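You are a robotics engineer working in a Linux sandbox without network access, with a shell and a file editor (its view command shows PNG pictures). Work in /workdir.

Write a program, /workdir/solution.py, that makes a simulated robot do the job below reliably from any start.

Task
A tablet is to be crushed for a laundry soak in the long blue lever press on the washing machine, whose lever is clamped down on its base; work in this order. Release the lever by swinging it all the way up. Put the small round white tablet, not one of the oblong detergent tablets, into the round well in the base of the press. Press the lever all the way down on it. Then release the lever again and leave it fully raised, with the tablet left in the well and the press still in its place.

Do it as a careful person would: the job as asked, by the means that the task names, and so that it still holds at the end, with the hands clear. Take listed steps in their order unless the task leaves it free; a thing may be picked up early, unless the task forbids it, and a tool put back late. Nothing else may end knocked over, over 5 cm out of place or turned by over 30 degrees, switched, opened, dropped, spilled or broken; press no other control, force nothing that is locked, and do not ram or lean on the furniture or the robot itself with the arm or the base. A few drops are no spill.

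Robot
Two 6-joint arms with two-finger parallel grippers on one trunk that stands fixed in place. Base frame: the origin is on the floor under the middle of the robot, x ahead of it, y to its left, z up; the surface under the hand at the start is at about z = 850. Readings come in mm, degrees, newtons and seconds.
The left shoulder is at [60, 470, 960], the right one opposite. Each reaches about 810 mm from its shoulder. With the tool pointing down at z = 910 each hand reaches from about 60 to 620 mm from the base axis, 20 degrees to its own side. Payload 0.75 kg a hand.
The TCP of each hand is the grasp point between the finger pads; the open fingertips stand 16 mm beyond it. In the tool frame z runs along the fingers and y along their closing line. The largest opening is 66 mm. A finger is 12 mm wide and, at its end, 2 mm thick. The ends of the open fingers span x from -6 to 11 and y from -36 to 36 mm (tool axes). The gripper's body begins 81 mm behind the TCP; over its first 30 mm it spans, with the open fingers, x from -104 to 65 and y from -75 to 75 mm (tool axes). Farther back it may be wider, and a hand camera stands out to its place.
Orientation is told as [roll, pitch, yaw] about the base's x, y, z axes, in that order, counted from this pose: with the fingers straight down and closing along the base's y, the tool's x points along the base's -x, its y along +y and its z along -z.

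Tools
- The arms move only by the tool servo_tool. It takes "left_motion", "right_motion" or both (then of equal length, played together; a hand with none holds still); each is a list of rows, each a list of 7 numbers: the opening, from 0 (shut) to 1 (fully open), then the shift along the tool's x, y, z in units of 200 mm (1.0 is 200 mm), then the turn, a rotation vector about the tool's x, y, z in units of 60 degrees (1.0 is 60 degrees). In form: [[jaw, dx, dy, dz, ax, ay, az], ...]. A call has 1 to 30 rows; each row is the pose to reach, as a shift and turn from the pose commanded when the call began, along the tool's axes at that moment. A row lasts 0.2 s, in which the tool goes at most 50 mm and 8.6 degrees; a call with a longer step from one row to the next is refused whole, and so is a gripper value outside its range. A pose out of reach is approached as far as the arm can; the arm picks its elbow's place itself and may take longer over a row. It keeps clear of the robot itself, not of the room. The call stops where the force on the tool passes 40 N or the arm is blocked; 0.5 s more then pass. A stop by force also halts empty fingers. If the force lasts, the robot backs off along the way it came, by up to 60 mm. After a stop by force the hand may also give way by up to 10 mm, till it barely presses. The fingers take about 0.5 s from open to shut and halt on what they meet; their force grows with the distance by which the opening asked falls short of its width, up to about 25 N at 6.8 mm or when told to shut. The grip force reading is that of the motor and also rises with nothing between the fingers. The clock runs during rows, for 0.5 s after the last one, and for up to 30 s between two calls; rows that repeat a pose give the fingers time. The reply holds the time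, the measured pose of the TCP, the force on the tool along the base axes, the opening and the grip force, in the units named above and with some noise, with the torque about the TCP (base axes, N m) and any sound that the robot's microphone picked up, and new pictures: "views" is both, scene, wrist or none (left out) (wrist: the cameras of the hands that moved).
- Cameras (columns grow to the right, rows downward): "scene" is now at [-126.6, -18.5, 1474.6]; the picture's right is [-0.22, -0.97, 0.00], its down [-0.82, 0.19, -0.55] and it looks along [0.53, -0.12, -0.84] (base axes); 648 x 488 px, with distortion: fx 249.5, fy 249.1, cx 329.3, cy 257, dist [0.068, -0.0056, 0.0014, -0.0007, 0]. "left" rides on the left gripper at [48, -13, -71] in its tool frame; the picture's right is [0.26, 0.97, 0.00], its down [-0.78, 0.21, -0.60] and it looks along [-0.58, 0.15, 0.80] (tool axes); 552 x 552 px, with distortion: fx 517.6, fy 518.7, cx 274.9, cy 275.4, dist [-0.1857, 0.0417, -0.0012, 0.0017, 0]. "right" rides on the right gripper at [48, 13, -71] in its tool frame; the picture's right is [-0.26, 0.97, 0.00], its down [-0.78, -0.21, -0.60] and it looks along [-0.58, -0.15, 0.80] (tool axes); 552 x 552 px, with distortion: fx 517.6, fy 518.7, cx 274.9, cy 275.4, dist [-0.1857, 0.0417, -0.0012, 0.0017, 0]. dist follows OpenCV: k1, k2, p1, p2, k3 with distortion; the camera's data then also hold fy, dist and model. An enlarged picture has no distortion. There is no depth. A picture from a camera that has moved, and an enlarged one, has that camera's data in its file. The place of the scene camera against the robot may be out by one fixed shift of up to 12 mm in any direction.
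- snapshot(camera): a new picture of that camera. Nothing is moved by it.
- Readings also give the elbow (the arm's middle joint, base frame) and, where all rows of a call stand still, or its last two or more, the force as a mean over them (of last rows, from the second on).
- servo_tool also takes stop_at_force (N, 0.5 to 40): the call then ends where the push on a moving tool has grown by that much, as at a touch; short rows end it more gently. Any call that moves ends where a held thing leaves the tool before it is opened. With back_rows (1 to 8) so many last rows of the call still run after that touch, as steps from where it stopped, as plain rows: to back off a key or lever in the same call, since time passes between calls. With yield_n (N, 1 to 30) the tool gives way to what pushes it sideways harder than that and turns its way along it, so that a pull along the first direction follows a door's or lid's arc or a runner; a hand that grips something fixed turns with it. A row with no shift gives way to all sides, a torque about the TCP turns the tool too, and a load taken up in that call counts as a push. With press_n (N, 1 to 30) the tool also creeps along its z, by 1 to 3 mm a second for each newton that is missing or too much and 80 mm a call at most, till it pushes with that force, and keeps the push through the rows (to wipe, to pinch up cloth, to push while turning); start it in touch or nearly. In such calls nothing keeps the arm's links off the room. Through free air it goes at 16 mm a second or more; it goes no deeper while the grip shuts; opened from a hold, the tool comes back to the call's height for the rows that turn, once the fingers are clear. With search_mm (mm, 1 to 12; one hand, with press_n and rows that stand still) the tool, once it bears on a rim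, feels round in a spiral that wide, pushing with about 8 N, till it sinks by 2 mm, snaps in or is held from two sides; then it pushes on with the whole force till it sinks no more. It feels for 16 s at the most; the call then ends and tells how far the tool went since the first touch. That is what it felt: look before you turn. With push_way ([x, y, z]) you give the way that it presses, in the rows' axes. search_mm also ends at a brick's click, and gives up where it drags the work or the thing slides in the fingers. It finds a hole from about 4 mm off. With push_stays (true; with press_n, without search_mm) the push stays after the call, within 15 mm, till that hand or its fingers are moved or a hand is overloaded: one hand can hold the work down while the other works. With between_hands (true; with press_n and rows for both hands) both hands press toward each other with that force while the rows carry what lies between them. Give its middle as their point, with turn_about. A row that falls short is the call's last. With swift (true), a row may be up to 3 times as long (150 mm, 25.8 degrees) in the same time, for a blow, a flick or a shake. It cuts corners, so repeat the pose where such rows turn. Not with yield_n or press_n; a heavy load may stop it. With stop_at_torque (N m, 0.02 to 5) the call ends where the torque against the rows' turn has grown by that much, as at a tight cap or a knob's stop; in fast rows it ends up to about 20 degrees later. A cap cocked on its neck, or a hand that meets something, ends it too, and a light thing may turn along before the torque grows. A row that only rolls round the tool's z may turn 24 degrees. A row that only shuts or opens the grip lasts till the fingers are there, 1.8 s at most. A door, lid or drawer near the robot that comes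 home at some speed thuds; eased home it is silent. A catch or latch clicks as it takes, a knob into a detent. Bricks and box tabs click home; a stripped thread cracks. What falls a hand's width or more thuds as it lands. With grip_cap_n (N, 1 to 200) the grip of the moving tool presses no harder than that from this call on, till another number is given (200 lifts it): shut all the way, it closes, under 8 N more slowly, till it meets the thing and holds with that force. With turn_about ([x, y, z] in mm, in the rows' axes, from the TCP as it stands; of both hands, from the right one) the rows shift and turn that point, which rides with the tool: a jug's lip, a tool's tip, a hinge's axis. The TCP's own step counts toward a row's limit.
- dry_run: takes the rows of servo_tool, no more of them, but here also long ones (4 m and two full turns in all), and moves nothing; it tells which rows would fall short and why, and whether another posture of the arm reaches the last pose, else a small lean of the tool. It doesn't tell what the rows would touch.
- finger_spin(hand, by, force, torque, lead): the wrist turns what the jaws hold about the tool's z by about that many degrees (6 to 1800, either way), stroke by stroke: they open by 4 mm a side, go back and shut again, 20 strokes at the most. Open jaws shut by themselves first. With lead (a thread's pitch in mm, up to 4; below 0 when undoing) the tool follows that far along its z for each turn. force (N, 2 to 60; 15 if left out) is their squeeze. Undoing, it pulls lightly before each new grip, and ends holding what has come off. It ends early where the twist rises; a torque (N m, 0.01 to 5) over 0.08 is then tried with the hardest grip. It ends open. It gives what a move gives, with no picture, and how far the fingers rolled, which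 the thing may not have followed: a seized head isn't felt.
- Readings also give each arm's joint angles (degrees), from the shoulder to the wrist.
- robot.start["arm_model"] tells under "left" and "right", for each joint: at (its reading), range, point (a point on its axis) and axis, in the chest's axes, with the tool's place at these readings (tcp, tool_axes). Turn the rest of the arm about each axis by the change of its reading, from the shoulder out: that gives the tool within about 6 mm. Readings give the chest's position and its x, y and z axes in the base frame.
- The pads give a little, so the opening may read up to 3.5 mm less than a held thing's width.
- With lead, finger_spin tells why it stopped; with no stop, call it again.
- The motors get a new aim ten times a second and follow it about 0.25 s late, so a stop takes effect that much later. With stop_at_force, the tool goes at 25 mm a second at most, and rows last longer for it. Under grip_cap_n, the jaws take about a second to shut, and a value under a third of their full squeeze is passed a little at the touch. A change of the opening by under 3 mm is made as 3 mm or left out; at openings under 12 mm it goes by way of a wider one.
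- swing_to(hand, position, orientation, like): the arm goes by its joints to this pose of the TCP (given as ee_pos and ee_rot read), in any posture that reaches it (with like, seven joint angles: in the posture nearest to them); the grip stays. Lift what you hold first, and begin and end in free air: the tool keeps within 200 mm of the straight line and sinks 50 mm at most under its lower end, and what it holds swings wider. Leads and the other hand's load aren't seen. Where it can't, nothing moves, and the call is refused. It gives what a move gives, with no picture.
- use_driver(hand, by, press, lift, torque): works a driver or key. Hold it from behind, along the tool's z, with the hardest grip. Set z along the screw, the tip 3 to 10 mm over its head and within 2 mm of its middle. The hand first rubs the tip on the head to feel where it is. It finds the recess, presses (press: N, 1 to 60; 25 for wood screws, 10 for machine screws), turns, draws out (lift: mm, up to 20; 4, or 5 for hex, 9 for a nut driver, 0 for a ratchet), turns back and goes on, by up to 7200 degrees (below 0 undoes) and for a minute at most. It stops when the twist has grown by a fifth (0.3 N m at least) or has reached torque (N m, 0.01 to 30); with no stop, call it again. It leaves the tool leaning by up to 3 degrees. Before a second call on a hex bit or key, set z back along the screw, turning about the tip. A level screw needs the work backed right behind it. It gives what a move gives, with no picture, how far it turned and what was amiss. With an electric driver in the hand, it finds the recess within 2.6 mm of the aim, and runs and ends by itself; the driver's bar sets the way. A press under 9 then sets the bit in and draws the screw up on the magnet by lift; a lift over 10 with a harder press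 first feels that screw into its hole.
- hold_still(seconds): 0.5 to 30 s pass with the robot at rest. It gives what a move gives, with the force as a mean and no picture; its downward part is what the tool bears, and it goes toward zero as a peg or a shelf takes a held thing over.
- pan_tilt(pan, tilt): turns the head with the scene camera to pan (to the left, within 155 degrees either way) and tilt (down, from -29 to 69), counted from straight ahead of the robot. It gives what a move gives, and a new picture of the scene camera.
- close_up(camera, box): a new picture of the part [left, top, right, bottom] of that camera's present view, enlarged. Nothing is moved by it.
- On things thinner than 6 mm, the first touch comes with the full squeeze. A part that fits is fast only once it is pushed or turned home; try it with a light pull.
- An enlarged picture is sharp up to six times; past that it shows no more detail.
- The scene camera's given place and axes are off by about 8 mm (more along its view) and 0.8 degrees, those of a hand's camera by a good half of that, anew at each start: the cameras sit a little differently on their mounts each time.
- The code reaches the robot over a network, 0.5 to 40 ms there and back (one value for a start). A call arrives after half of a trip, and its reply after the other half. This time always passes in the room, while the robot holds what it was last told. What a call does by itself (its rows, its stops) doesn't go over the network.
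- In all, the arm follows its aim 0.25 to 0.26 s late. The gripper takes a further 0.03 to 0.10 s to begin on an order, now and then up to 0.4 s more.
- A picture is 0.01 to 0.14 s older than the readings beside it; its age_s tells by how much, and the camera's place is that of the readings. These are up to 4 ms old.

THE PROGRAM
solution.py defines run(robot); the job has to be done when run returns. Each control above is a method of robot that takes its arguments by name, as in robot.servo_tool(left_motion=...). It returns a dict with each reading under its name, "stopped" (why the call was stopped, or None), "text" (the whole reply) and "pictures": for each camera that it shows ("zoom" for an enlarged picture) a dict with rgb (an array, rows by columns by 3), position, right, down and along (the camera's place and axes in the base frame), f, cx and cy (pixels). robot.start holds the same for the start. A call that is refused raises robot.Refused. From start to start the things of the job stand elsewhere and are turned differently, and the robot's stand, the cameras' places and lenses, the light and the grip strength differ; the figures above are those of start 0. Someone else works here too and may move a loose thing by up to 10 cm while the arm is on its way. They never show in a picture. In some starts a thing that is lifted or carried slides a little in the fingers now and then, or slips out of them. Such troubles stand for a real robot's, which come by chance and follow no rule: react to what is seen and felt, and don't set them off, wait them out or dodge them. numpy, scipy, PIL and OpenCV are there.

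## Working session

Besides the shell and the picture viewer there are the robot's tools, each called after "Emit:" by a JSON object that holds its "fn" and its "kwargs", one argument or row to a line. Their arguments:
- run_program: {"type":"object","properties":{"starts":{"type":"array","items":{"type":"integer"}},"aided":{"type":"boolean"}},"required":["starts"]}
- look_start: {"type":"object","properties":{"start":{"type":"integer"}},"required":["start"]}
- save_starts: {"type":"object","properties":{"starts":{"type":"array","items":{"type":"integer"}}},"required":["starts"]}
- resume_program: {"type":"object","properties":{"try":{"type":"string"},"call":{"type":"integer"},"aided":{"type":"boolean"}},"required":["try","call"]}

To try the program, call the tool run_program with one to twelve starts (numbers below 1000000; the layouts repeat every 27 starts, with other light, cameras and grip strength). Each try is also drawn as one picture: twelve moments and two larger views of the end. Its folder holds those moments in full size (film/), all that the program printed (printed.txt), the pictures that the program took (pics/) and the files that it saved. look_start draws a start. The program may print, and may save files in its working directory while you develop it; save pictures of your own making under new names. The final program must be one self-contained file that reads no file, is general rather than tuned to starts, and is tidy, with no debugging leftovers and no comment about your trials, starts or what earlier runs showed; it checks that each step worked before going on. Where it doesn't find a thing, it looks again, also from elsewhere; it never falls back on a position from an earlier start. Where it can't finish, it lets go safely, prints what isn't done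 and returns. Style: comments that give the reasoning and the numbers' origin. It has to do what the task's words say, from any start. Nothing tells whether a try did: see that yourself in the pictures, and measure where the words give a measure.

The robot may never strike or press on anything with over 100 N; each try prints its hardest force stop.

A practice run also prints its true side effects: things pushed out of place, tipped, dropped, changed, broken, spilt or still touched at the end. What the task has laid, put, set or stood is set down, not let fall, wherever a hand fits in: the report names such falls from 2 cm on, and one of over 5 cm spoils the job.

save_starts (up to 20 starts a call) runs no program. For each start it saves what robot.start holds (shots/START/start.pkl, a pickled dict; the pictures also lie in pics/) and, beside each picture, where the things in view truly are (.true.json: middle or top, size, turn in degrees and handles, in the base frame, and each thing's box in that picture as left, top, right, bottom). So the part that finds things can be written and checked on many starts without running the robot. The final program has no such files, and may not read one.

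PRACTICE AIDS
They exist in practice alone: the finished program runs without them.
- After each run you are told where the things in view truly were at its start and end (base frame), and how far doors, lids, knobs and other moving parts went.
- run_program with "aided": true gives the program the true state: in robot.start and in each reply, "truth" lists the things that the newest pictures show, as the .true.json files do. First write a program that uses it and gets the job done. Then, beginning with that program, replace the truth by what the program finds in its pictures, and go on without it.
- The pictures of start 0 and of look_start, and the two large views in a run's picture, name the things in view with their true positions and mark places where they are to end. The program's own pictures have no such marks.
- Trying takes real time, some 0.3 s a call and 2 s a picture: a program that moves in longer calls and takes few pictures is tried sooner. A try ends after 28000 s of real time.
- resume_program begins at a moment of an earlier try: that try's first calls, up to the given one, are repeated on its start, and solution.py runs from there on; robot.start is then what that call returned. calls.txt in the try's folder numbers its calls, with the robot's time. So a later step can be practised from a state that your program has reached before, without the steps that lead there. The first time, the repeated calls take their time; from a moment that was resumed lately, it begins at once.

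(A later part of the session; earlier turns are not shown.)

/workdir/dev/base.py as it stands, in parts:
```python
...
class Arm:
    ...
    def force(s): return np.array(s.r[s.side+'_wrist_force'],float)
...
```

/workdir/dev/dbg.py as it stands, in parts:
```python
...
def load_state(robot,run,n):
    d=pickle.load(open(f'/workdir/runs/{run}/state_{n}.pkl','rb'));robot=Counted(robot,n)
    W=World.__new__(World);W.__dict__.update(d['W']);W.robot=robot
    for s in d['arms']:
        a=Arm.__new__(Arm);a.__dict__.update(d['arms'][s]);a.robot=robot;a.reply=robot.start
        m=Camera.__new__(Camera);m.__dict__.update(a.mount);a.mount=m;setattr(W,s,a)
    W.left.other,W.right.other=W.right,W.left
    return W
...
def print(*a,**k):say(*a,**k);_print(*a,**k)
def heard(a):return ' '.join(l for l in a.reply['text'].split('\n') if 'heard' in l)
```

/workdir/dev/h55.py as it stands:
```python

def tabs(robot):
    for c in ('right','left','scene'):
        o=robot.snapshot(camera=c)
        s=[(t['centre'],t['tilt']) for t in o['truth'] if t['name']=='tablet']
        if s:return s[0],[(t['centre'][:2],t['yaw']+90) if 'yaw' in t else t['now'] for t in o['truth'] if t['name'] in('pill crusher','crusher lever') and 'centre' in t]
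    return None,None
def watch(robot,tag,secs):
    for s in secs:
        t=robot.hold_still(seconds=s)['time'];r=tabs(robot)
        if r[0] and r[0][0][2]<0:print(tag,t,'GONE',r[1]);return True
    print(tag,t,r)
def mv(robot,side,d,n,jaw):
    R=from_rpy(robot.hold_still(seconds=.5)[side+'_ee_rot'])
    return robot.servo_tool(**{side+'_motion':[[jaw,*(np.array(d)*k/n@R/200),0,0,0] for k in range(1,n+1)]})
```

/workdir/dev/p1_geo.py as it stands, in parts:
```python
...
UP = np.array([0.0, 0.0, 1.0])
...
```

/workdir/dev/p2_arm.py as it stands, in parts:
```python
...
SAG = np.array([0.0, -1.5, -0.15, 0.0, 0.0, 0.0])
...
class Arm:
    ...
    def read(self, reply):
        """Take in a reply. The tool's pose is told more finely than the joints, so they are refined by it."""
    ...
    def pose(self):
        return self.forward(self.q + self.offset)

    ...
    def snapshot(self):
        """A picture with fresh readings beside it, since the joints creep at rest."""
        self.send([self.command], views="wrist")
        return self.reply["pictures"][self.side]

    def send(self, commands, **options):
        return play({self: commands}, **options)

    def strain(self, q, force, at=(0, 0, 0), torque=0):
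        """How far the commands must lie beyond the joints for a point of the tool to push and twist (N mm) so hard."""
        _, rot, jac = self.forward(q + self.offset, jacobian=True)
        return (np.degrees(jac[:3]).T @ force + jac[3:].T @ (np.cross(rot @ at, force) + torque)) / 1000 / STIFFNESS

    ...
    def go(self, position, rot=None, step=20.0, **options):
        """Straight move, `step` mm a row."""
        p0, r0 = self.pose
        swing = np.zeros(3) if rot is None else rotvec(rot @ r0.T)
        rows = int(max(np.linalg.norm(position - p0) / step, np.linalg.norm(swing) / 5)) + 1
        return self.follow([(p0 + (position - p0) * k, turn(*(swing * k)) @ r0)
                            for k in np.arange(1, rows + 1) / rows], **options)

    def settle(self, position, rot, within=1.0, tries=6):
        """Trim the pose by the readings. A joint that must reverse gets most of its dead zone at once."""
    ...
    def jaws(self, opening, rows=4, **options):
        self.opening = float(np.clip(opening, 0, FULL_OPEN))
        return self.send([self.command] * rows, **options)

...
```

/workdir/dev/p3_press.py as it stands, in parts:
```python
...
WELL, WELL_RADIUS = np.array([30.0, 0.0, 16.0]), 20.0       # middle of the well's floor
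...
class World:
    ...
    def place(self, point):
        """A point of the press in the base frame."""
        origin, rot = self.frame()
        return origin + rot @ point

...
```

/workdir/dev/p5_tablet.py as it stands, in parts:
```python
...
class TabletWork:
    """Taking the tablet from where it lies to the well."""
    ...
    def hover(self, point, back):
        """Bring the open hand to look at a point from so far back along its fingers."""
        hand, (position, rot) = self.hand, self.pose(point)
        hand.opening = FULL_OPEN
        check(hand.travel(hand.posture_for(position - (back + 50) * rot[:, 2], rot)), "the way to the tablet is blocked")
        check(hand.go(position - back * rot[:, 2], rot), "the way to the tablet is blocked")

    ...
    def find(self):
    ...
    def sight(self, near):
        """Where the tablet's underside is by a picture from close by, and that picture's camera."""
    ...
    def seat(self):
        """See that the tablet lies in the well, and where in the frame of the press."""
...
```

View /workdir/runs/107_start33/z.png

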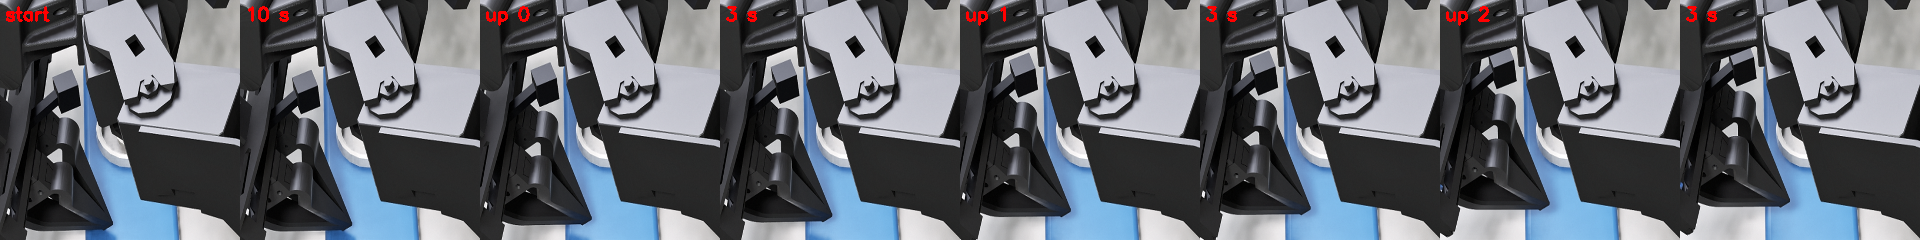

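```bash
cd /workdir/runs/093_start33; python3 -c "
from PIL import Image
import numpy as np
a=Image.open('tab_03.jpg');b=Image.open('tab_04.jpg')
c=Image.new('RGB',(1104,552));c.paste(a,(0,0));c.paste(b,(552,0));c.save('/tmp/c.png')"; cat ../072_start0/printed.txt | tail -40 | cut -c1-170
```

```text
pin [-44.9  20.9  12.7]
[30] >38.0 felt 38.48 f3000 H[-0.4 -0.1  0.1] F18,29 L-38.6 P399,-2/1 
>72.0 felt 71.46 f2873 H[0.4 0.6 0. ] F18,28 L-72.0 P399,-2/1 
>105.0 felt 102.48 f3016 H[-0.1 -0.2 -0.2] F26,27 L-100.0 P410,-1/5 
side view 101.1 [12.1 -0.7  4. ] L-100.0 P411,-1/4
drag [-12.1   0.7] [-11.5   1.6  -0.2] L-100.0 P400,0/4
[60] scene 0.74 [   3.4 -125.2   16. ]
sight 0.79 [ -12.1 -123.7   29. ] [ -11.8 -123.5   27. ] T[389.0, -120.0, 879.0]/0
sight 0.75 [ -12.8 -123.    27. ] [ -12.7 -123.6   29. ] T[389.0, -120.0, 879.0]/0
down 4 [ 0.9 -1.5 -0.4] [0.5 0.7 9.9]
grip 16.8 9.3 [ 0.5 -1.1  0.3]
carry 16.8 T[390.0, -122.0, 889.0]/0
[79] carry 16.8 T[423.0, 5.0, 886.0]/1
down 4 [ 1.2 -0.3  0.7] [0.4 0.9 9.9]
seat 0.62 [25.5  0.7 19. ] T[425.0, 3.0, 869.0]/0 L-99.9 P400,2/4
[98] goal 9.07901430003786
pin [50.5 27.2 12.8]
[114] >72.0 felt 70.41 f3016 H[-0.5 -1.  -0.3] F20,31 L-71.3 P399,0/2 
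>38.0 felt 38.14 f2597 H[-0.2  0.  -0. ] F16,28 L-38.2 P398,0/2 
[125] >19.1 felt 20.34 f2632 H[0.2 0.3 0. ] F20,27 L-19.9 P398,0/2 
>17.1 felt 18.11 f2632 H[-0. -0.  0.] F19,28 L-17.6 P398,0/2 
>15.1 felt 15.99 f2632 H[ 0.   0.  -0.1] F16,29 L-15.4 P398,0/2 
>13.1 felt 14.20 f2632 H[0. 0. 0.] F17,28 L-13.5 P398,0/2 
>11.1 felt 12.12 f2632 H[0. 0. 0.] F16,29 L-11.4 P398,0/2 
>10.4 felt 11.06 f2632 H[0. 0. 0.] F15,28 L-10.3 P398,0/2 
>9.7 felt 10.25 f2632 H[0. 0. 0.] F15,28 L-9.5 P398,0/2 
>9.0 felt 10.02 f2632 H[0. 0. 0.] F15,29 L-9.3 P398,0/2 
>8.3 felt 10.00 f2632 H[-0. -0.  0.] F16,28 L-9.2 P398,0/2 
>7.6 felt 9.74 f2632 H[-0.  -0.  -0.1] F18,29 L-9.0 P398,0/2 
side view 9.6 [-11.1   0.8   2.4] L-9.3 P398,0/2
drag [11.1 -0.8] [ 9.1 -0.7  0.1] L-9.3 P407,0/2
[161] pin [-44.4  20.5  13.4]
[177] >38.0 felt 37.04 f2632 H[ 0.3 -0.1 -0. ] F21,29 L-36.9 P408,-3/3 
>72.0 felt 70.83 f2884 H[ 0.4  0.8 -0.1] F18,30 L-71.2 P408,-3/3 
>105.0 felt 103.08 f3193 H[-0.6 -0.9  0.2] F26,30 L-100.0 P419,-3/7 
side view 101.1 [14.5 -0.1  7.2] L-100.0 P420,-3/6
drag [-14.5   0.1] [-16.1   1.5  -0.2] L-100.0 P404,-2/6
[208] seat 0.31 [19.1  1.6 19. ] T[-24700.0, 40800.0, -99997.0]/1 L-100.0 P404,-2/6
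not done: the tablet isn't seen in the well
                                                                                                                                                                          
```

View /tmp/c.png

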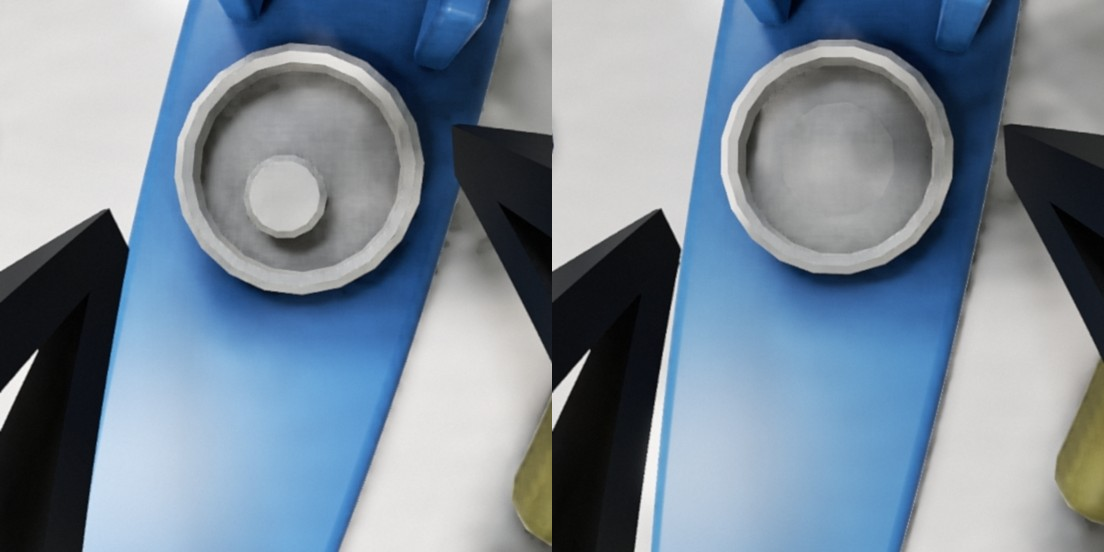

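```bash
cd /workdir/runs; for d in 07[2-9]_* 08*_* 09[0-3]_*; do f=$d/log.txt; [ -f $f ] || f=$d/printed.txt; if grep -q "^.*goal" $f 2>/dev/null; then echo "== $d"; grep -E "seat|goal" $f | cut -c1-120; awk '/goal/{g=1} g&&/>[0-9]\./{print} g&&/side view [0-9]\./{print}' $f | tail -5 | cut -c1-110; fi; done
```

```text
== 072_start0
seat 0.62 [25.5  0.7 19. ] T[425.0, 3.0, 869.0]/0 L-99.9 P400,2/4
[98] goal 9.07901430003786
[208] seat 0.31 [19.1  1.6 19. ] T[-24700.0, 40800.0, -99997.0]/1 L-100.0 P404,-2/6
>9.7 felt 10.25 f2632 H[0. 0. 0.] F15,28 L-9.5 P398,0/2 
>9.0 felt 10.02 f2632 H[0. 0. 0.] F15,29 L-9.3 P398,0/2 
>8.3 felt 10.00 f2632 H[-0. -0.  0.] F16,28 L-9.2 P398,0/2 
>7.6 felt 9.74 f2632 H[-0.  -0.  -0.1] F18,29 L-9.0 P398,0/2 
side view 9.6 [-11.1   0.8   2.4] L-9.3 P398,0/2
== 072_start24
seat 0.59 [24.5  0.7 19. ] T[408.0, 7.0, 869.0]/0 L-100.0 P383,5/3
[100] goal 8.871810369433375
[217] seat 0.48 [23.1  1.1 19. ] T[408.0, 7.0, 869.0]/0 L-100.0 P384,5/5
>9.4 felt 10.16 f2261 H[-0.1 -0.   0. ] F14,25 L-9.2 P388,3/2 
>8.7 felt 10.12 f2261 H[-0.  -0.  -0.1] F17,26 L-9.1 P388,3/2 
>8.0 felt 9.97 f2261 H[0. 0. 0.] F15,26 L-9.0 P387,3/2 
side view 9.3 [-5.1 -1.6  2.7] L-9.1 P387,3/2
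== 087_start0
seat 0.64 [24.5  0.2 19. ] T[418.0, 5.0, 869.0]/0 L-99.9 P393,4/4
[99] goal 8.867548746968591
[225] seat 0.57 [23.4 -0.4 19. ] T[422.0, 7.0, 869.0]/0 L-100.0 P399,5/7
>9.4 felt 10.83 f2574 H[ 0.   0.  -0.1] F20,30 L-9.3 P399,0/4 
>8.7 felt 10.54 f2574 H[0. 0. 0.] F16,30 L-9.0 P399,0/4 
>8.0 felt 10.43 f2574 H[-0.1 -0.  -0. ] F17,30 L-8.9 P399,0/4 
side view 9.4 [-1.4 -4. ] 3.9 L-9.2 P399,0/4
== 087_start16
seat 0.67 [23.8 -0.5 19. ] T[492.0, -34.0, 869.0]/0 L-98.8 P468,-38/11
[145] goal 8.73507344737131
>9.9 felt 10.53 f3515 H[-0.1  0.  -0. ] F22,32 L-9.3 P467,-42/10 
>9.2 felt 10.19 f3515 H[ 0.   0.1 -0. ] F23,33 L-9.0 P467,-42/10 
>8.5 felt 10.15 f3515 H[-0.  -0.  -0.1] F25,32 L-8.9 P467,-42/10 
side view 9.1 [-1.5 -4. ] 9.6 L-9.0 P467,-41/10
== 087_start8
seat 0.63 [23.   0.5 19. ] T[510.0, 12.0, 869.0]/0 L-98.9 P487,10/5
[102] goal 8.577333803429088
[225] seat 0.64 [21.5  0.5 19. ] T[510.0, 11.0, 869.0]/0 L-100.0 P489,8/8
>9.8 felt 10.57 f2998 H[0. 0. 0.] F18,30 L-9.7 P484,8/4 
>9.1 felt 10.34 f2998 H[0. 0. 0.] F23,29 L-9.6 P484,8/4 
>8.4 felt 9.75 f2998 H[-0.   0.  -0.1] F18,28 L-8.9 P484,8/4 
>7.7 felt 9.57 f2998 H[0. 0. 0.] F22,30 L-8.8 P484,8/4 
side view 9.0 [-6.1  0.7] 4.6 L-8.9 P484,9/4
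== 089_start12
seat 0.62 [23.5  0.1 19. ] T[497.0, 2.0, 869.0]/0 L-100.0 P473,2/2
[103] goal 8.66964775692252
[238] seat 0.66 [22.5 -0.  19. ] T[499.0, 3.0, 869.0]/0 L-100.0 P476,2/5
>9.9 felt 10.95 f2540 H[-0.1 -0.   0. ] F14,31 L-10.0 P478,-2/2 
>9.2 felt 10.33 f2540 H[0. 0. 0.] F20,30 L-9.3 P478,-2/2 
>8.5 felt 9.97 f2540 H[ 0.  -0.  -0.1] F17,30 L-9.0 P478,-2/2 
>7.8 felt 9.78 f2540 H[0. 0. 0.] F17,31 L-8.8 P478,-2/2 
side view 9.2 [ 2.6 -1.7] 2.7 L-9.0 P478,-2/2
== 089_start16
seat 0.64 [26.5  0.  19. ] T[502.0, -50.0, 869.0]/0 L-100.0 P475,-51/1
[123] goal 9.289891941980484
[290] seat 0.63 [27.  -0.4 19. ] T[505.0, -49.0, 869.0]/0 L-99.4 P478,-50/5
>9.8 felt 11.48 f3415 H[-0.1 -0.  -0.1] F22,29 L-9.7 P476,-51/1 
>9.1 felt 11.28 f3415 H[0. 0. 0.] F25,29 L-9.6 P476,-51/1 
side view 9.8 [-1.2 -0.6] 0.3 L-9.6 P477,-51/1
== 089_start4
seat 0.67 [25.   1.6 19. ] T[415.0, 2.0, 869.0]/0 L-99.9 P390,1/2
[109] goal 8.975523210601738
[233] seat 0.52 [24.1  2.8 19. ] T[415.0, 3.0, 869.0]/0 L-100.0 P391,1/2
side view 9.4 [ 0.8 -2.6] 2.2 L-9.2 P393,-3/1
== 092_start11
seat 0.76 [21.5  0.3 19. ] T[404.0, 3.0, 869.0]/0 L-100.0 P382,3/1
[107] goal 8.2997970846668
[235] seat 0.66 [21.5 -0.4 19. ] T[406.0, 1.0, 869.0]/0 L-100.0 P384,1/2
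>9.5 felt 10.32 f1522 H[-0.   0.1  0. ] F15,24 L-8.8 P388,-4/1 
>8.8 felt 10.10 f1522 H[ 0. -0. -0.] F11,24 L-8.6 P388,-4/1 
side view 8.9 [ 1.5 -3.3] 0.5 L-8.8 P388,-4/1
== 092_start23
seat 0.71 [23.   0.6 19. ] T[485.0, 53.0, 869.0]/0 L-100.0 P463,52/3
[108] goal 8.57552848408662
[248] seat 0.71 [21.5 -0.2 19. ] T[484.0, 53.0, 869.0]/0 L-100.0 P463,51/4
>9.8 felt 10.09 f2089 H[ 0. -0.  0.] F14,29 L-8.9 P464,47/2 
>9.1 felt 9.90 f2089 H[ 0.  0. -0.] F19,28 L-8.7 P464,47/2 
>8.4 felt 9.84 f2089 H[0. 0. 0.] F14,28 L-8.6 P464,47/2 
side view 9.2 [ 0.5 -2.4] 2.5 L-8.8 P464,48/2
== 092_start24
seat 0.61 [23.5  2.  19. ] T[405.0, 2.0, 869.0]/0 L-100.0 P382,0/2
[107] goal 8.672443775454047
[240] seat 0.58 [22.5  2.2 19. ] T[405.0, 2.0, 869.0]/0 L-100.0 P383,0/2
>9.9 felt 10.76 f2190 H[-0.   0.1 -0.1] F14,26 L-9.2 P387,-6/2 
>9.2 felt 10.53 f2190 H[-0.  0. -0.] F13,26 L-8.9 P387,-6/2 
>8.5 felt 10.44 f2190 H[-0. -0. -0.] F16,26 L-8.8 P387,-6/2 
side view 9.1 [ 1.8 -5.9] 2.3 L-9.0 P386,-6/2
== 093_start28
seat 0.67 [23.5  0.7 19. ] T[462.0, -1.0, 869.0]/0 L-99.9 P439,-1/2
[114] goal 8.672440114121768
[252] seat 0.69 [21.9 -0.4 19. ] T[462.0, -1.0, 869.0]/0 L-100.0 P440,-2/4
>9.9 felt 10.08 f1541 H[ 0.   0.1 -0. ] F8,27 L-9.0 P442,-5/2 
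>9.2 felt 9.70 f1541 H[0. 0. 0.] F10,25 L-8.6 P442,-5/2 
>8.5 felt 9.64 f1541 H[-0.1 -0.   0. ] F11,25 L-8.6 P442,-5/2 
side view 8.9 [0.5 0. ] 3.1 L-8.8 P442,-5/2
== 093_start29
seat 0.75 [24.   1.6 19. ] T[464.0, 26.0, 869.0]/0 L-100.0 P440,24/2
[114] goal 8.769504003696662
[279] seat 0.76 [22.6  1.2 19. ] T[466.0, 26.0, 869.0]/0 L-100.0 P443,22/6
>9.3 felt 10.97 f3223 H[-0.   0.1  0. ] F22,29 L-9.0 P441,20/1 
side view 9.2 [-1.8 -3.8] 1.4 L-9.1 P441,20/1
== 093_start30
seat 0.7 [23.   0.7 19. ] T[462.0, 42.0, 869.0]/0 L-100.0 P439,41/2
[111] goal 8.578202385601896
[241] seat 0.67 [22.5 -0.7 19. ] T[463.0, 40.0, 869.0]/0 L-100.0 P440,39/3
>9.8 felt 10.45 f2993 H[0. 0. 0.] F18,29 L-8.8 P442,38/2 
>9.1 felt 10.36 f2993 H[0. 0. 0.] F20,28 L-8.7 P442,38/2 
side view 9.0 [ 0.4 -0.1] 2.3 L-8.8 P442,38/2
== 093_start32
seat 0.67 [23.5  1.1 19. ] T[463.0, 60.0, 869.0]/0 L-99.9 P440,59/3
[111] goal 8.67413476335566
[241] seat 0.69 [21.5  0.  19. ] T[462.0, 58.0, 869.0]/0 L-100.0 P440,57/5
>9.9 felt 10.54 f1500 H[0. 0. 0.] F11,24 L-8.6 P440,55/2 
>9.2 felt 10.48 f1500 H[ 0. -0. -0.] F9,25 L-8.5 P440,55/2 
side view 9.0 [-1.  -1.1] 2.7 L-8.8 P440,55/2
== 093_start33
seat 0.6 [24.   1.3 19. ] T[464.0, -8.0, 869.0]/0 L-100.0 P440,-10/3
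[104] goal 8.776303772473725
[253] seat 0.31 [ 38.9 -10.1  19. ] T[-24700.0, 40750.0, -99997.0]/0 L-100.0 P441,-10/7
seat 0.32 [ 36.7 -21.1  19. ] T[-24700.0, 40750.0, -99997.0]/0 L-100.0 P441,-10/7
seat 0.3 [20.6 -9.8 19. ] T[-24700.0, 40750.0, -99997.0]/0 L-100.0 P441,-10/7
seat 0.3 [40.6 -3.9 19. ] T[-24700.0, 40750.0, -99997.0]/0 L-100.0 P441,-10/7
seat 0.31 [ 36.5 -11.5  19. ] T[-24700.0, 40750.0, -99997.0]/0 L-100.0 P441,-10/7
seat 0.3 [ 36.5 -12.   19. ] T[-24700.0, 40750.0, -99997.0]/0 L-100.0 P441,-10/7
>9.3 felt 10.63 f3325 H[-0.1  0.1 -0. ] F24,29 L-9.2 P443,-10/2 
>8.6 felt 10.10 f3325 H[-0. -0. -0.] F19,30 L-8.7 P443,-10/2 
>7.9 felt 10.00 f3325 H[ 0.   0.  -0.1] F23,30 L-8.6 P443,-10/2 
side view 9.2 [-0.5 -0.1] 2.2 L-9.0 P442,-10/2
== 093_start34
seat 0.67 [23.   0.7 19. ] T[463.0, 34.0, 869.0]/0 L-99.9 P440,34/1
[106] goal 8.577601931721768
[243] seat 0.72 [21.5  0.3 19. ] T[462.0, 33.0, 869.0]/0 L-100.0 P441,32/2
>9.8 felt 11.29 f3241 H[-0.  0.  0.] F25,27 L-10.2 P440,32/1 
>9.1 felt 10.19 f3241 H[ 0.  -0.  -0.1] F22,27 L-9.1 P440,32/1 
>8.4 felt 9.90 f3241 H[-0.1 -0.   0. ] F25,28 L-8.9 P440,32/1 
>7.7 felt 9.75 f3241 H[0. 0. 0.] F22,28 L-8.7 P440,32/1 
side view 8.9 [-2.  -0.4] 1.5 L-8.9 P440,32/1
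```

```bash
cd /workdir/runs; sed -n 141,225p 093_start33/calls.txt | tr '\n' ';' ; echo; sed -n 1,8p 096_start33/solution.py >/dev/null; tail -25 096_start33/solution.py; tail -3 096_start33/calls.txt; grep -n "" 096_start33/calls.txt | sed -n 186,200p | tr '\n' ';'
```

```text
141 202.2 s servo_tool;142 203.8 s servo_tool;143 205.7 s servo_tool;144 206.4 s servo_tool;145 207.8 s servo_tool;146 208.5 s servo_tool;147 210.2 s servo_tool;148 211.7 s servo_tool;149 212.6 s servo_tool;150 213.5 s servo_tool;151 214.8 s servo_tool;152 215.8 s servo_tool;153 216.7 s servo_tool;154 218.0 s servo_tool;155 218.9 s servo_tool;156 218.9 s snapshot;157 225.5 s servo_tool;158 226.6 s servo_tool;159 227.3 s servo_tool;160 229.1 s servo_tool;161 229.8 s servo_tool;162 231.0 s servo_tool;163 232.3 s servo_tool;164 233.3 s servo_tool;165 234.2 s servo_tool;166 235.1 s servo_tool;167 237.0 s servo_tool;168 237.0 s snapshot;169 238.0 s servo_tool;170 238.0 s snapshot;171 238.9 s servo_tool;172 238.9 s snapshot;173 239.8 s servo_tool;174 239.8 s snapshot;175 240.8 s servo_tool;176 240.8 s snapshot;177 241.7 s servo_tool;178 241.7 s snapshot;179 242.7 s servo_tool;180 242.7 s snapshot;181 243.6 s servo_tool;182 243.6 s snapshot;183 244.5 s servo_tool;184 244.6 s snapshot;185 245.5 s servo_tool;186 245.5 s snapshot;187 246.4 s servo_tool;188 246.4 s snapshot;189 247.4 s servo_tool;190 248.7 s servo_tool;191 255.2 s servo_tool;192 256.8 s servo_tool;193 257.5 s servo_tool;194 257.8 s snapshot;195 262.3 s servo_tool;196 263.1 s servo_tool;197 264.9 s servo_tool;198 265.6 s servo_tool;199 266.8 s servo_tool;200 268.1 s servo_tool;201 269.1 s servo_tool;202 271.6 s servo_tool;203 271.6 s snapshot;204 272.6 s servo_tool;205 274.3 s servo_tool;206 277.1 s servo_tool;207 277.1 s snapshot;208 278.1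 s servo_tool;209 279.0 s servo_tool;210 279.9 s servo_tool;211 281.0 s servo_tool;212 281.9 s servo_tool;213 283.3 s servo_tool;214 284.2 s servo_tool;215 285.1 s servo_tool;216 286.4 s servo_tool;217 287.1 s servo_tool;218 288.1 s servo_tool;219 289.0 s servo_tool;220 291.7 s servo_tool;221 291.7 s snapshot;222 292.6 s servo_tool;223 293.6 s servo_tool;224 294.5 s servo_tool;225 295.4 s servo_tool;
def run(robot):
    last=None
    for i in range(40):
        r=robot.hold_still(seconds=1 if i<12 else 5)
        o=robot.snapshot(camera='right')
        s=[(t.get('now'),) if 'now' in t else (t['centre'],t['tilt'],t['yaw']) for t in o['truth'] if t['name'] in('tablet','crusher lever')]
        if s!=last:print(r['time'],s)
        last=s
        if len(s)<2 or s[1][0][2]<0:break
    print('end',r['time'])
276 433.1 s snapshot
277 438.6 s hold_still
278 438.6 s snapshot
186:186 245.5 s snapshot;187:187 246.4 s servo_tool;188:188 246.4 s snapshot;189:189 247.4 s servo_tool;190:190 248.7 s servo_tool;191:191 255.2 s servo_tool;192:192 256.8 s servo_tool;193:193 257.5 s servo_tool;194:194 257.8 s snapshot;195:195 262.3 s servo_tool;196:196 263.1 s servo_tool;197:197 264.9 s servo_tool;198:198 265.6 s servo_tool;199:199 267.1 s hold_still;200:200 267.1 s snapshot;
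```

```bash
cd /workdir/dev; cat p3_press.py
```

```text
# ------------------------------------------------------------------ the press
# Its frame: origin on the machine's top under the middle of the base, x toward
# the hinge, z up. The sizes come from edge fits to pictures from all sides.

HINGE = np.array([80.0, 0.0, 36.0])
WELL, WELL_RADIUS = np.array([30.0, 0.0, 16.0]), 20.0       # middle of the well's floor
RIM_RADIUS, RIM_Z = 27.3, 19.0              # outer top edge of the steel ring
RAM = np.array([-50.0, 0.0, -12.0])         # middle of the steel ram, from the hinge of the lowered lever
LEVER_TRAVEL = 100.0                        # from clamped down to its upper stop
LEVER = 1                                   # its place in press_parts
CUBE = np.array([[x, y, z] for x in (-1, 1) for y in (-1, 1) for z in (-1, 1)])


def press_parts(angle):
    """Base, lever and the two cheeks as rounded boxes: middle, half sizes, rounding, axes."""
    flat, swung = np.eye(3), turn(y=angle)
    return [(np.array([0, 0, 5.0]), np.array([100, 37.5, 5.0]), 3.5, flat),
            (HINGE + swung @ [-90, 0, 1.0], np.array([100.3, 15, 5.2]), 3.5, swung),
            (np.array([78, 22.4, 26.0]), np.array([17.5, 3.7, 18]), 2.0, flat),
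            (np.array([78, -22.4, 26.0]), np.array([17.5, 3.7, 18]), 2.0, flat)]


def crosses(eye, points, part):
    """Whether the lines of sight through these points meet a box."""
    middle, half, _, axes = part
    start, ways = (eye - middle) @ axes, (points - eye) @ axes + 1e-9
    a, b = (-half - start) / ways, (half - start) / ways
    return np.minimum(a, b).max(axis=1) < np.maximum(a, b).min(axis=1)


def contour_marks(eye, parts):
    """Marks, 4 mm apart, on the box edges that bound each part as seen from `eye`: part, edge's axis, place."""
    marks = []
    for index, (middle, half, rounding, axes) in enumerate(parts):
        local, core = (eye - middle) @ axes, half - rounding
        for axis in range(3):
            i, j = (axis + 1) % 3, (axis + 2) % 3
            count = max(1, int(core[axis] / 2))
            for si, sj in ((-1, -1), (-1, 1), (1, -1), (1, 1)):
                if (si * local[i] > core[i]) != (sj * local[j] > core[j]):
                    place = np.zeros((count, 3))
                    place[:, i], place[:, j], place[:, axis] = si, sj, (2 * np.arange(count) + 1) / count - 1
                    marks += [(index, axis, *p) for p in place]
    return np.array(marks)


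def contour(eye, parts, marks):
    """The points where lines of sight graze the rounded edges at these marks, outward normals, edge directions."""
    index, axis = marks[:, :2].astype(int).T
    middle, half, rounding, axes = (np.array(column)[index] for column in zip(*parts))
    core = middle + np.einsum("nij,nj->ni", axes, marks[:, 2:] * (half - rounding[:, None]))
    along = axes[np.arange(len(axis)), :, axis]
    normals = unit(np.cross(along, core - eye))
    normals *= np.sign((normals * (core - middle)).sum(axis=1))[:, None]
    return core + rounding[:, None] * normals, normals, along


def balanced(rgb):
    """The picture with its colour cast taken out, by its light grey parts."""
    rgb = rgb.astype(float)
    high, low = rgb.max(axis=2), rgb.min(axis=2)
    grey = (high > 110) & (high < 250) & (high - low < 0.2 * high)
    if grey.sum() < 500:
        return rgb
    cast = np.median(rgb[grey], axis=0)
    return rgb * cast.mean() / cast


def blueness(rgb):
    rgb = balanced(rgb)
    return gaussian_filter(rgb[..., 2] - rgb[..., 0], 1)


def silhouette(camera, angle, shape):
    """Mask of the press, for a camera given in the frame of the press."""
    mask = np.zeros(shape, np.uint8)
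    for middle, half, _, axes in press_parts(angle):
        corners = camera.project(middle + (CUBE * half) @ axes.T)
        cv2.fillConvexPoly(mask, cv2.convexHull(np.clip(corners, -3000, 3000).astype(np.int32)), 1)
    return mask


def rough_press(camera, angles):
    """The x, y, heading and lever angle at which the silhouette best covers the strong blue of a picture, or None."""
    strong = (blueness(camera.picture["rgb"]) > 45).astype(np.float32)
    best, best_score = None, 0.5            # the steel parts cost it up to 0.3; other blue things score under 0.4
    for heading, angle in product(range(-40, 41, 8), angles):
        origin = camera.on_level(np.array(strong.shape[::-1]) * [0.5, 0.6], TOP_Z)[0]
        for _ in range(3):                  # drawn anew at each better place, for the perspective
            model = silhouette(camera.within(origin, turn(z=heading)), angle, strong.shape).astype(np.float32)
            halo = cv2.dilate(model, np.ones((21, 21), np.uint8))
            u, v, width, height = cv2.boundingRect(halo.astype(np.uint8))
            if width == 0:
                break
            match = cv2.matchTemplate(strong, (2 * model - halo)[v:v + height, u:u + width], cv2.TM_CCORR)
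            _, score, _, corner = cv2.minMaxLoc(match)
            origin = camera.on_level(camera.project(origin) + np.subtract(corner, (u, v)), TOP_Z)[0]
        else:
            score /= max(model.sum(), 3000)                 # a sliver at the picture's edge doesn't count
            if score > best_score:
                best, best_score = [*origin[:2], heading, angle], score
    return best


class PressEdges:
    """The edges of the press that a camera should see: its outline, and the far half of the well's rim."""

    def __init__(self, camera, angle, blue, hidden):
        self.blue, self.hidden = blue, hidden
        eye, parts = camera.position, press_parts(angle)
        ram = (HINGE + parts[LEVER][3] @ RAM, np.array([18, 18, 9.0]), 0, parts[LEVER][3])
        marks = contour_marks(eye, parts)
        points, outward, along = contour(eye, parts, marks)
        free = ~crosses(eye, points, ram) | (np.linalg.norm(points - eye, axis=1) < np.linalg.norm(ram[0] - eye) - 20)
        for index, part in enumerate(parts):
            free &= (marks[:, 0] == index) | ~crosses(eye, points + 1.5 * outward, part)
        around = np.radians(np.arange(0, 360, 8))
        spokes = np.column_stack([np.cos(around), np.sin(around), 0 * around])
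        rim = [WELL[0], 0, RIM_Z] + RIM_RADIUS * spokes
        far = ((rim - eye) * spokes).sum(axis=1) > 0
        for part in parts[1:] + [ram]:
            far &= ~crosses(eye, rim + 1.5 * spokes, part) & ~crosses(eye, rim - 1.5 * spokes, part)
        across = unit(np.cross(np.cross(UP, spokes), rim - eye))
        inward = -across * np.sign((across * spokes).sum(axis=1))[:, None]     # from blue to steel
        self.marks, self.rim = marks[free], rim[far]
        points, outward = np.vstack([points[free], rim[far]]), np.vstack([outward[free], inward[far]])
        self.pixels = camera.project(points)
        self.normals = unit(camera.project(points + 0.5 * outward) - self.pixels)
        self.expected = ((sample(hidden, self.pixels) == 0) & (sample(hidden, self.pixels + 5 * self.normals) == 0)
                         & ((points - eye) @ camera.axes[:, 2] > 20))
        # Pixels of outline that each mark stands for: few where an edge is seen end-on.
        along = np.vstack([along[free], np.cross(UP, spokes)[far]])
        self.lengths = np.linalg.norm(camera.project(points + 4 * along) - self.pixels, axis=1) * self.expected
        # An edge fits within 2 px, or from close by within the 1.5 mm to which the model's roundings are good.
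        self.tolerance = np.maximum(2.0, 1.5 * camera.focal[0] / np.linalg.norm(points - eye, axis=1))
        self.on_lever = np.r_[self.marks[:, 0] == LEVER, np.zeros(len(self.rim), bool)]
        self.found, self.edges = self.expected, self.pixels

    def seek(self, reach):
        """Find each edge by itself, within `reach` pixels."""
        def blue_to_other(inside, outside):
            return ((sample(self.blue, inside) > 22) & (sample(self.blue, outside) < 28)
                    & (sample(self.hidden, inside) == 0) & (sample(self.hidden, outside) == 0))

        found, self.edges = find_steps(-self.blue, self.pixels, self.normals, reach, 4, blue_to_other)
        self.found = found & self.expected

    def seek_whole(self, reach):
        """Shift the outline as a whole to where it best has blue inside and none outside."""
        shifts = np.array(list(product(range(-reach, reach + 1, 8), repeat=2)))
        pixels, normals = self.pixels[self.expected] + shifts[:, None], self.normals[self.expected]
        score = sum((sample(self.blue, pixels - gap * normals) > 40) & (sample(self.blue, pixels + gap * normals) < 28)
                    for gap in (8, 16, 30)) @ self.lengths[self.expected]
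        self.edges = self.pixels + shifts[np.argmax(score - 0.5 * np.linalg.norm(shifts, axis=1))]

    def misfit(self, camera, angle):
        """Pixels from each edge of the model to the one found; 0 where none was."""
        points = np.vstack([contour(camera.position, press_parts(angle), self.marks)[0], self.rim])
        return np.where(self.found, ((camera.project(points) - self.edges) * self.normals).sum(axis=1), 0)


class World:
    """A Kalman estimate of the press's place and of the errors of the robot's own readings.

    Every look at the press refines both, so a hand that has looked at it from
    close by knows its fingertips against the press to about a millimetre.
    """

    PRESS, SCENE = slice(0, 3), slice(3, 9)                 # x, y, heading; shift and turn of the scene camera
    # The side view is always taken in one posture. With joint offsets of its
    # own, which then stay the same, it tells truly how far the press has moved.
    OFFSETS = {"left": slice(9, 15), "right": slice(15, 21), "side view": slice(21, 27)}
    HOME = slice(27, 29)                    # where the press belongs; this too is known better with every look
    # What the robot's data sheet allows the scene camera, and joint offsets
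    # that give the hands its few millimetres and 2 to 6 degrees.
    SPREAD = np.array([30, 30, 10] + [10, 10, 10, 0.8, 0.8, 0.8] + [0.7, 0.7, 1.0, 2.5, 2.5, 3.0] * 3 + [1, 1])
    # What those offsets leave unexplained in a single look.
    LOOK_SPREAD = np.array([0.5, 0.5, 0.5, 0.25, 0.25, 0.25])

    def __init__(self, robot):
        self.robot = robot
        self.left, self.right = Arm(robot, "left"), Arm(robot, "right")
        self.left.other, self.right.other = self.right, self.left
        self.state = np.zeros(len(self.SPREAD))
        self.covariance = np.diag(self.SPREAD ** 2)
        right, side = self.OFFSETS["right"], self.OFFSETS["side view"]      # one arm, so mostly the same offsets
        self.covariance[right, side] = self.covariance[side, right] = 0.85 * self.covariance[right, right]
        self.looked_from, self.overview = {}, None
        self.left_astray = None             # how far from home the hands left the press; None while they move it
        self.angle, self.done = 0.0, 0      # the lever's angle; how many steps of the job are done
        self.friction, self.pinning = 3000.0, 30.0          # N mm that the hinge takes; most newtons on the base

    def frame(self, state=None):
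        x, y, heading = (self.state if state is None else state)[self.PRESS]
        return np.array([x, y, TOP_Z]), turn(z=heading)

    def place(self, point):
        """A point of the press in the base frame."""
        origin, rot = self.frame()
        return origin + rot @ point

    def local(self, point):
        """A point of the base frame in that of the press."""
        origin, rot = self.frame()
        return (point - origin) @ rot

    @property
    def astray(self):
        return self.state[:2] - self.state[self.HOME]

    def set_home(self):
        """The press belongs where it is now: that part of the state becomes a copy of its place, errors and all."""
        copy = np.r_[:self.HOME.start, 0, 1]
        self.state, self.covariance = self.state[copy], self.covariance[np.ix_(copy, copy)]
        self.covariance[self.HOME, self.HOME] += 0.1 * np.eye(2)
        self.left_astray = np.zeros(2)

    def scene_camera(self, picture, state=None):
        return Camera(picture).nudged((self.state if state is None else state)[self.SCENE])

    def loosen(self, place, heading):
        """Allow for the press having moved since the last look."""
        self.covariance[self.PRESS, self.PRESS] += np.diag([place ** 2, place ** 2, heading ** 2])

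    def update(self, picture, arm=None, view=None, angle_spread=1.0):
        """Fit the press in a hand's picture, or with no arm in a scene picture. False if it doesn't fit."""
        blue = blueness(picture["rgb"])
        hidden = arm.finger_mask(blue.shape) if arm else np.zeros(blue.shape)
        hidden = np.maximum(hidden, cv2.morphologyEx(((picture["rgb"].max(axis=2) < 70) & (blue < 8)).astype(float),
                                                     cv2.MORPH_OPEN, np.ones((15, 15))))     # the other hand
        if arm:                             # the offsets change with the posture, so the newest look counts most
            own, moved = self.OFFSETS[view], np.abs(arm.q - self.looked_from.get(view, arm.q)).max()
            self.covariance[own, own] += np.diag(self.SPREAD[own] * min(moved / 100, 0.5)) ** 2
            self.looked_from[view] = arm.q
        # Fitted are the state, this look's own error and the lever's angle, all in units of their spread.
        size = len(self.state)
        prior = np.r_[self.state, np.zeros(6), np.clip(self.angle, 0, LEVER_TRAVEL)]
        root = block_diag(np.linalg.cholesky(self.covariance), np.diag(self.LOOK_SPREAD * (1 if arm else 0.1)), angle_spread)

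        def unpack(z):
            s = prior + root @ z
            if arm:
                camera = arm.camera(picture, s[own]).nudged(s[size:-1], about=arm.pose[0])
            else:
                camera = self.scene_camera(picture, s).nudged(s[size:-1])
            return camera.within(*self.frame(s)), s[-1]

        def refine(wide, angle_guess):
            z = np.r_[np.zeros(size + 6), angle_guess]
            for reach in wide + (40, 24, 12, 6, 4):
                edges = PressEdges(*unpack(z), blue, hidden)
                if reach in wide:
                    edges.seek_whole(reach)
                else:
                    edges.seek(reach)
                for _ in range(4):                          # Gauss-Newton with Cauchy weights
                    misfit = edges.misfit(*unpack(z))
                    jac = np.array([edges.misfit(*unpack(z + 1e-3 * e)) - misfit for e in np.eye(len(z))]).T / 1e-3
                    weight = np.minimum(edges.lengths / 6, 1) / ((reach / 5) ** 2 + misfit ** 2)
                    information = jac.T @ (jac * weight[:, None]) + np.eye(len(z))
                    z = z - np.linalg.solve(information, jac.T @ (weight * misfit) + z)
            edges.seek(10)
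            fitting = edges.lengths * (edges.found & (np.abs(edges.misfit(*unpack(z))) < edges.tolerance))
            # The share of the outline that fits, lever and rest alike; 250 px is the least that is trusted.
            share = min(fitting.sum() / max(edges.lengths.sum(), 250),
                        (fitting[edges.on_lever].sum() + 60) / (edges.lengths[edges.on_lever].sum() + 60))
            note(share - z @ z / 400, unpack(z), edges, fitting > 0, z)
            return share - z @ z / 400, z, information

        # Before its first look a hand can be 25 mm off, which takes the wide search.
        fits = []
        for start in (((), 0), ((144, 64), 0), ((64,), 1.5), ((64,), -1.5)):
            fits.append(refine(*start))
            if fits[-1][0] > 0.88:
                break
        quality, z, information = max(fits, key=lambda fit: fit[0])
        if quality < 0.5:
            return False
        result = prior + root @ z
        self.state, self.angle = result[:size], result[-1]
        self.covariance = (root @ np.linalg.solve(information, root.T))[:size, :size]
        for hand in (self.left, self.right):
            hand.offset = self.state[self.OFFSETS[hand.side]]
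        return True

    def look(self, arm, angle_spread=1.0, view=None):
        """Refine the estimate by a hand's picture; a second one is fitted more freely."""
        if not self.update(arm.snapshot(), arm, view or arm.side, angle_spread):
            self.loosen(8, 3)
            check(self.update(arm.snapshot(), arm, view or arm.side, 2 * angle_spread), "the press isn't where it was")

    def side_look(self):
        """Look with base and lever in one picture, from 330 mm to the side: that tells the lever's angle best."""
        hand = self.right
        rot = self.frame()[1] @ leaning(24, 75) @ turn(z=180)
        eye = self.place([25, 0, 80]) - 330 * rot @ hand.mount.axes[:, 2]
        hand.opening = FULL_OPEN
        check(hand.travel(hand.posture_for(eye - rot @ hand.mount.position, rot)), "the way to the side view is blocked")
        self.look(hand, angle_spread=5, view="side view")
        say(f'side view {self.angle:.1f} {self.astray} {self.state[2]:.1f}',tru(self))

    def zoom(self, points, margin):
        """An enlarged scene picture round these points of the room."""
        height, width = self.overview["rgb"].shape[:2]
        pixels = self.scene_camera(self.overview).project(points)
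        low, high = pixels.min(axis=0) - margin, pixels.max(axis=0) + margin
        box = np.clip(np.r_[low, high], 0, [width, height, width, height])
        return self.robot.close_up(camera="scene", box=[int(v) for v in box])["pictures"]["zoom"]

    def survey(self):
        """Find the press in the scene camera, with both hands out of the way; from other head poses if need be."""
        wide = [[x, y, TOP_Z + z] for x in (250, 680) for y in (-200, 200) for z in (0, 150)]
        angles, angle_spread = [self.angle], 3.0
        for pan, tilt in ((0, 45), (0, 45), (20, 35), (-20, 55)):
            self.overview = self.robot.pan_tilt(pan=pan, tilt=tilt)["pictures"]["scene"]
            found = rough_press(self.scene_camera(self.zoom(wide, 0)), angles)
            if found is not None:
                if np.linalg.norm(found[:2] - self.state[:2]) > 15 or abs(found[2] - self.state[2]) > 8:
                    self.state[self.PRESS] = found[:3]
                    self.loosen(20, 6)
                self.loosen(8, 3)
                self.angle = found[3]
                corners = [self.place(middle + axes @ (corner * half))
                           for middle, half, _, axes in press_parts(self.angle) for corner in CUBE]
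                if self.update(self.zoom(corners, 14), angle_spread=angle_spread):
                    return
            angles, angle_spread = np.arange(0, LEVER_TRAVEL + 1, 10), 8.0
        raise Trouble("the press isn't to be seen")

    def start_over(self):
        """Park both hands and find the press and its lever anew."""
        for _ in range(3):
            self.right.park()
            self.left.park()
            self.survey()
            with suppress(Slip):
                self.side_look()
                if self.left_astray is not None and np.linalg.norm(self.astray - self.left_astray) > 20:
                    self.set_home()         # someone else has moved it, so that is its place now
                self.left_astray = self.astray
                return
        raise Trouble("the press isn't to be seen from the side")

    def persist(self, step, *arguments):
        """Do a step of the job. After a slip, look at everything anew and go on from how things then stand."""
        for _ in range(6):
            try:
                return step(*arguments)
            except Slip as slip:
                complaint = str(slip)
                print(f"{complaint}; looking again")
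                self.start_over()
        raise Trouble(complaint)
```

```bash
cd /workdir/dev; cat > e63.py <<'EOF'

def rejoin(robot,run,n):
    W=load_state(robot,run,n)
    for a in (W.left,W.right):
        a.read(robot.start);a.command=a.q+SAG
    return W
def run(robot):
    W=rejoin(robot,'093_start33',141);L,R=W.left,W.right
    L.opening=0;W.angle=9.2;W.state[:2]+=[4,5]
    print(tabs(robot))
    p,r=L.pose;L.go(p-15*r[:,2]);L.go(p-80*r[:,2]);L.go(p-80*r[:,2]+[0,80,60])
    for i in range(6):
        if watch(robot,'free, lever down',[1,2,5]):break
    Image.fromarray(R.snapshot()['rgb']).save('z.png')
EOF
./mk.sh p1_geo.py p2_arm.py p3_press.py p4_lever.py p5_tablet.py p6_main.py dbg.py h55.py e63.py
```

```text
(no output)
```

Emit:
{"fn": "resume_program", "kwargs": {
  "try": "093_start33",
  "call": 194,
  "aided": true
}}

```text
start 33: the program ran to its end; ended at 264 s after 7 calls; force stops 0; side effects: none; picture: runs/110_start33/film.png
truly, at the start (base frame, mm): crusher lever middle [437.0, -8.0, 885.0], turned to 0.0 degrees (shut -100.0, open 0.0); tablet middle [430.0, -128.0, 879.0], turned 90.0 degrees; pill crusher top [470.0, -8.0, 863.0], turned -90.0 degrees; gall soap bar middle [430.0, -128.0, 863.0], turned 90.0 degrees; button middle [450.0, 92.0, 852.0], turned 90.0 degrees; pill crusher middle [440.0, -8.0, 872.0], turned -90.0 degrees; washing machine program dial middle [299.0, -115.0, 776.0], turned to -0.0 degrees (shut 0.0, open 315.0); washing machine soap drawer middle [390.0, 66.0, 770.0], slid to 0.0 (shut 0.0, open 200.0); washing machine power button middle [307.0, -270.0, 760.0], slid to -0.0 (shut 0.0, open 2.0); sponge middle [500.0, -330.0, 866.0]; dosing cup middle [600.0, 132.0,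 880.0], turned 90.0 degrees; tumble dryer start button middle [287.0, 255.0, 760.0], slid to -0.0 (shut 0.0, open 2.0); bottle cap middle [700.0, 12.0, 1063.0], turned -90.0 degrees
truly, at the end (base frame, mm): crusher lever middle [434.0, 9.0, 898.0], turned to -9.0 degrees (shut -100.0, open 0.0); tablet middle [-24700.0, 40750.0, -99997.0], turned 87.0 degrees; pill crusher top [466.0, 5.0, 863.0], turned -97.0 degrees; button middle [450.0, 92.0, 852.0], turned 90.0 degrees; pill crusher middle [436.0, 9.0, 872.0], turned -97.0 degrees; gall soap bar middle [432.0, -127.0, 863.0], turned 90.0 degrees; dosing cup middle [600.0, 132.0, 880.0], turned 90.0 degrees; washing machine soap drawer middle [390.0, 66.0, 770.0], slid to 0.0 (shut 0.0, open 200.0); cleaning cloth middle [468.0, 352.0, 853.0], its own corners [[579.0, 238.0, 854.0], [584.0, 455.0, 853.0], [364.0, 462.0, 854.0], [359.0, 244.0, 853.0]], 100% lying open; sponge middle [500.0, -330.0, 866.0]; washing machine program dial middle [299.0, -115.0, 776.0], turned to -0.0 degrees (shut 0.0, open 315.0); laundry liquid bottle middle [700.0, 12.0, 959.0], turned -90.0 degrees; bottle cap middle [700.0, 12.0, 1063.0], turned -90.0 degrees; tablet tub middle [720.0, -208.0, 872.0], turned 90.0 degrees; face cloth middle [728.0, 352.0, 853.0], its own corners [[827.0, 248.0, 853.0], [833.0, 446.0, 854.0], [634.0, 452.0, 854.0], [628.0, 255.0, 854.0]], 100% lying open; detergent tablet middle [741.0, -238.0, 861.0], turned 90.0 degrees
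truly, parts that move: crusher lever turns from -100 (shut) to 0 (open) degrees: 0 at the start, -36.6 to 0 on the way, -9 at the end; washing machine program dial turns from 0 (shut) to 315 (open) degrees: -0 at the start, -0 to -0 on the way, -0 at the end; washing machine soap drawer slides from 0 (shut) to 200 (open) mm: 0 at the start, 0 to 0 on the way, 0 at the end; washing machine power button slides from 0 (shut) to 2 (open) mm: -0 at the start, -0 to -0 on the way, -0 at the end; tumble dryer start button slides from 0 (shut) to 2 (open) mm: -0 at the start, -0 to -0 on the way, -0 at the end
(([466.0, -8.0, 869.0], 0), [-9.0, ([442.0, -10.0], 2.0)])
free, lever down 263.7 GONE [-9.0, ([436.0, 9.0], -7.0)]
```

```bash
cd /workdir/dev; cat > e64.py <<'EOF'

def run(robot):
    n=68 if robot.start['time']<125 else 107
    W=load_state(robot,'092_start24',n);T=TabletWork(W);R=W.right
    if n==68: place,cam=T.sight(T.find())
    else:
        T.hover(W.place(WELL),30);place=W.place(T.seat())-3*UP
    top=place+6*UP
    rot=T.pose(top,approach=(12,-18))[1];TIP=np.array([0,0,16.])
    R.go(top+40*UP-rot@TIP,rot);R.jaws(0)
    for f in (8,12,16,20,24,28,32,36):
        R.go(top+8*UP-rot@TIP,rot);R.settle(top+8*UP-rot@TIP,rot)
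        R.go(top-4*UP-rot@TIP,rot,step=3);q=R.q
        f0=R.force.copy()
        for k in (.4,.7,1): R.send([q+SAG+R.strain(q,-f*k*UP,TIP)]*3)
        print(f,'F',R.force,'tip',R.pose[0]+R.pose[1]@TIP-top,heard(R))
        R.send([R.q+SAG]*2);R.go(top+40*UP-rot@TIP,rot)
        if watch(robot,' free',[1,5]):break
    R.jaws(66);T.hover(place,40)
    Image.fromarray(R.snapshot()['rgb']).save('z.png')
EOF
./mk.sh p1_geo.py p2_arm.py p3_press.py p4_lever.py p5_tablet.py p6_main.py dbg.py h55.py e64.py; sed -n '68p;107p' ../runs/092_start24/calls.txt
```

```text
68 90.8 s swing_to
107 142.9 s servo_tool
```

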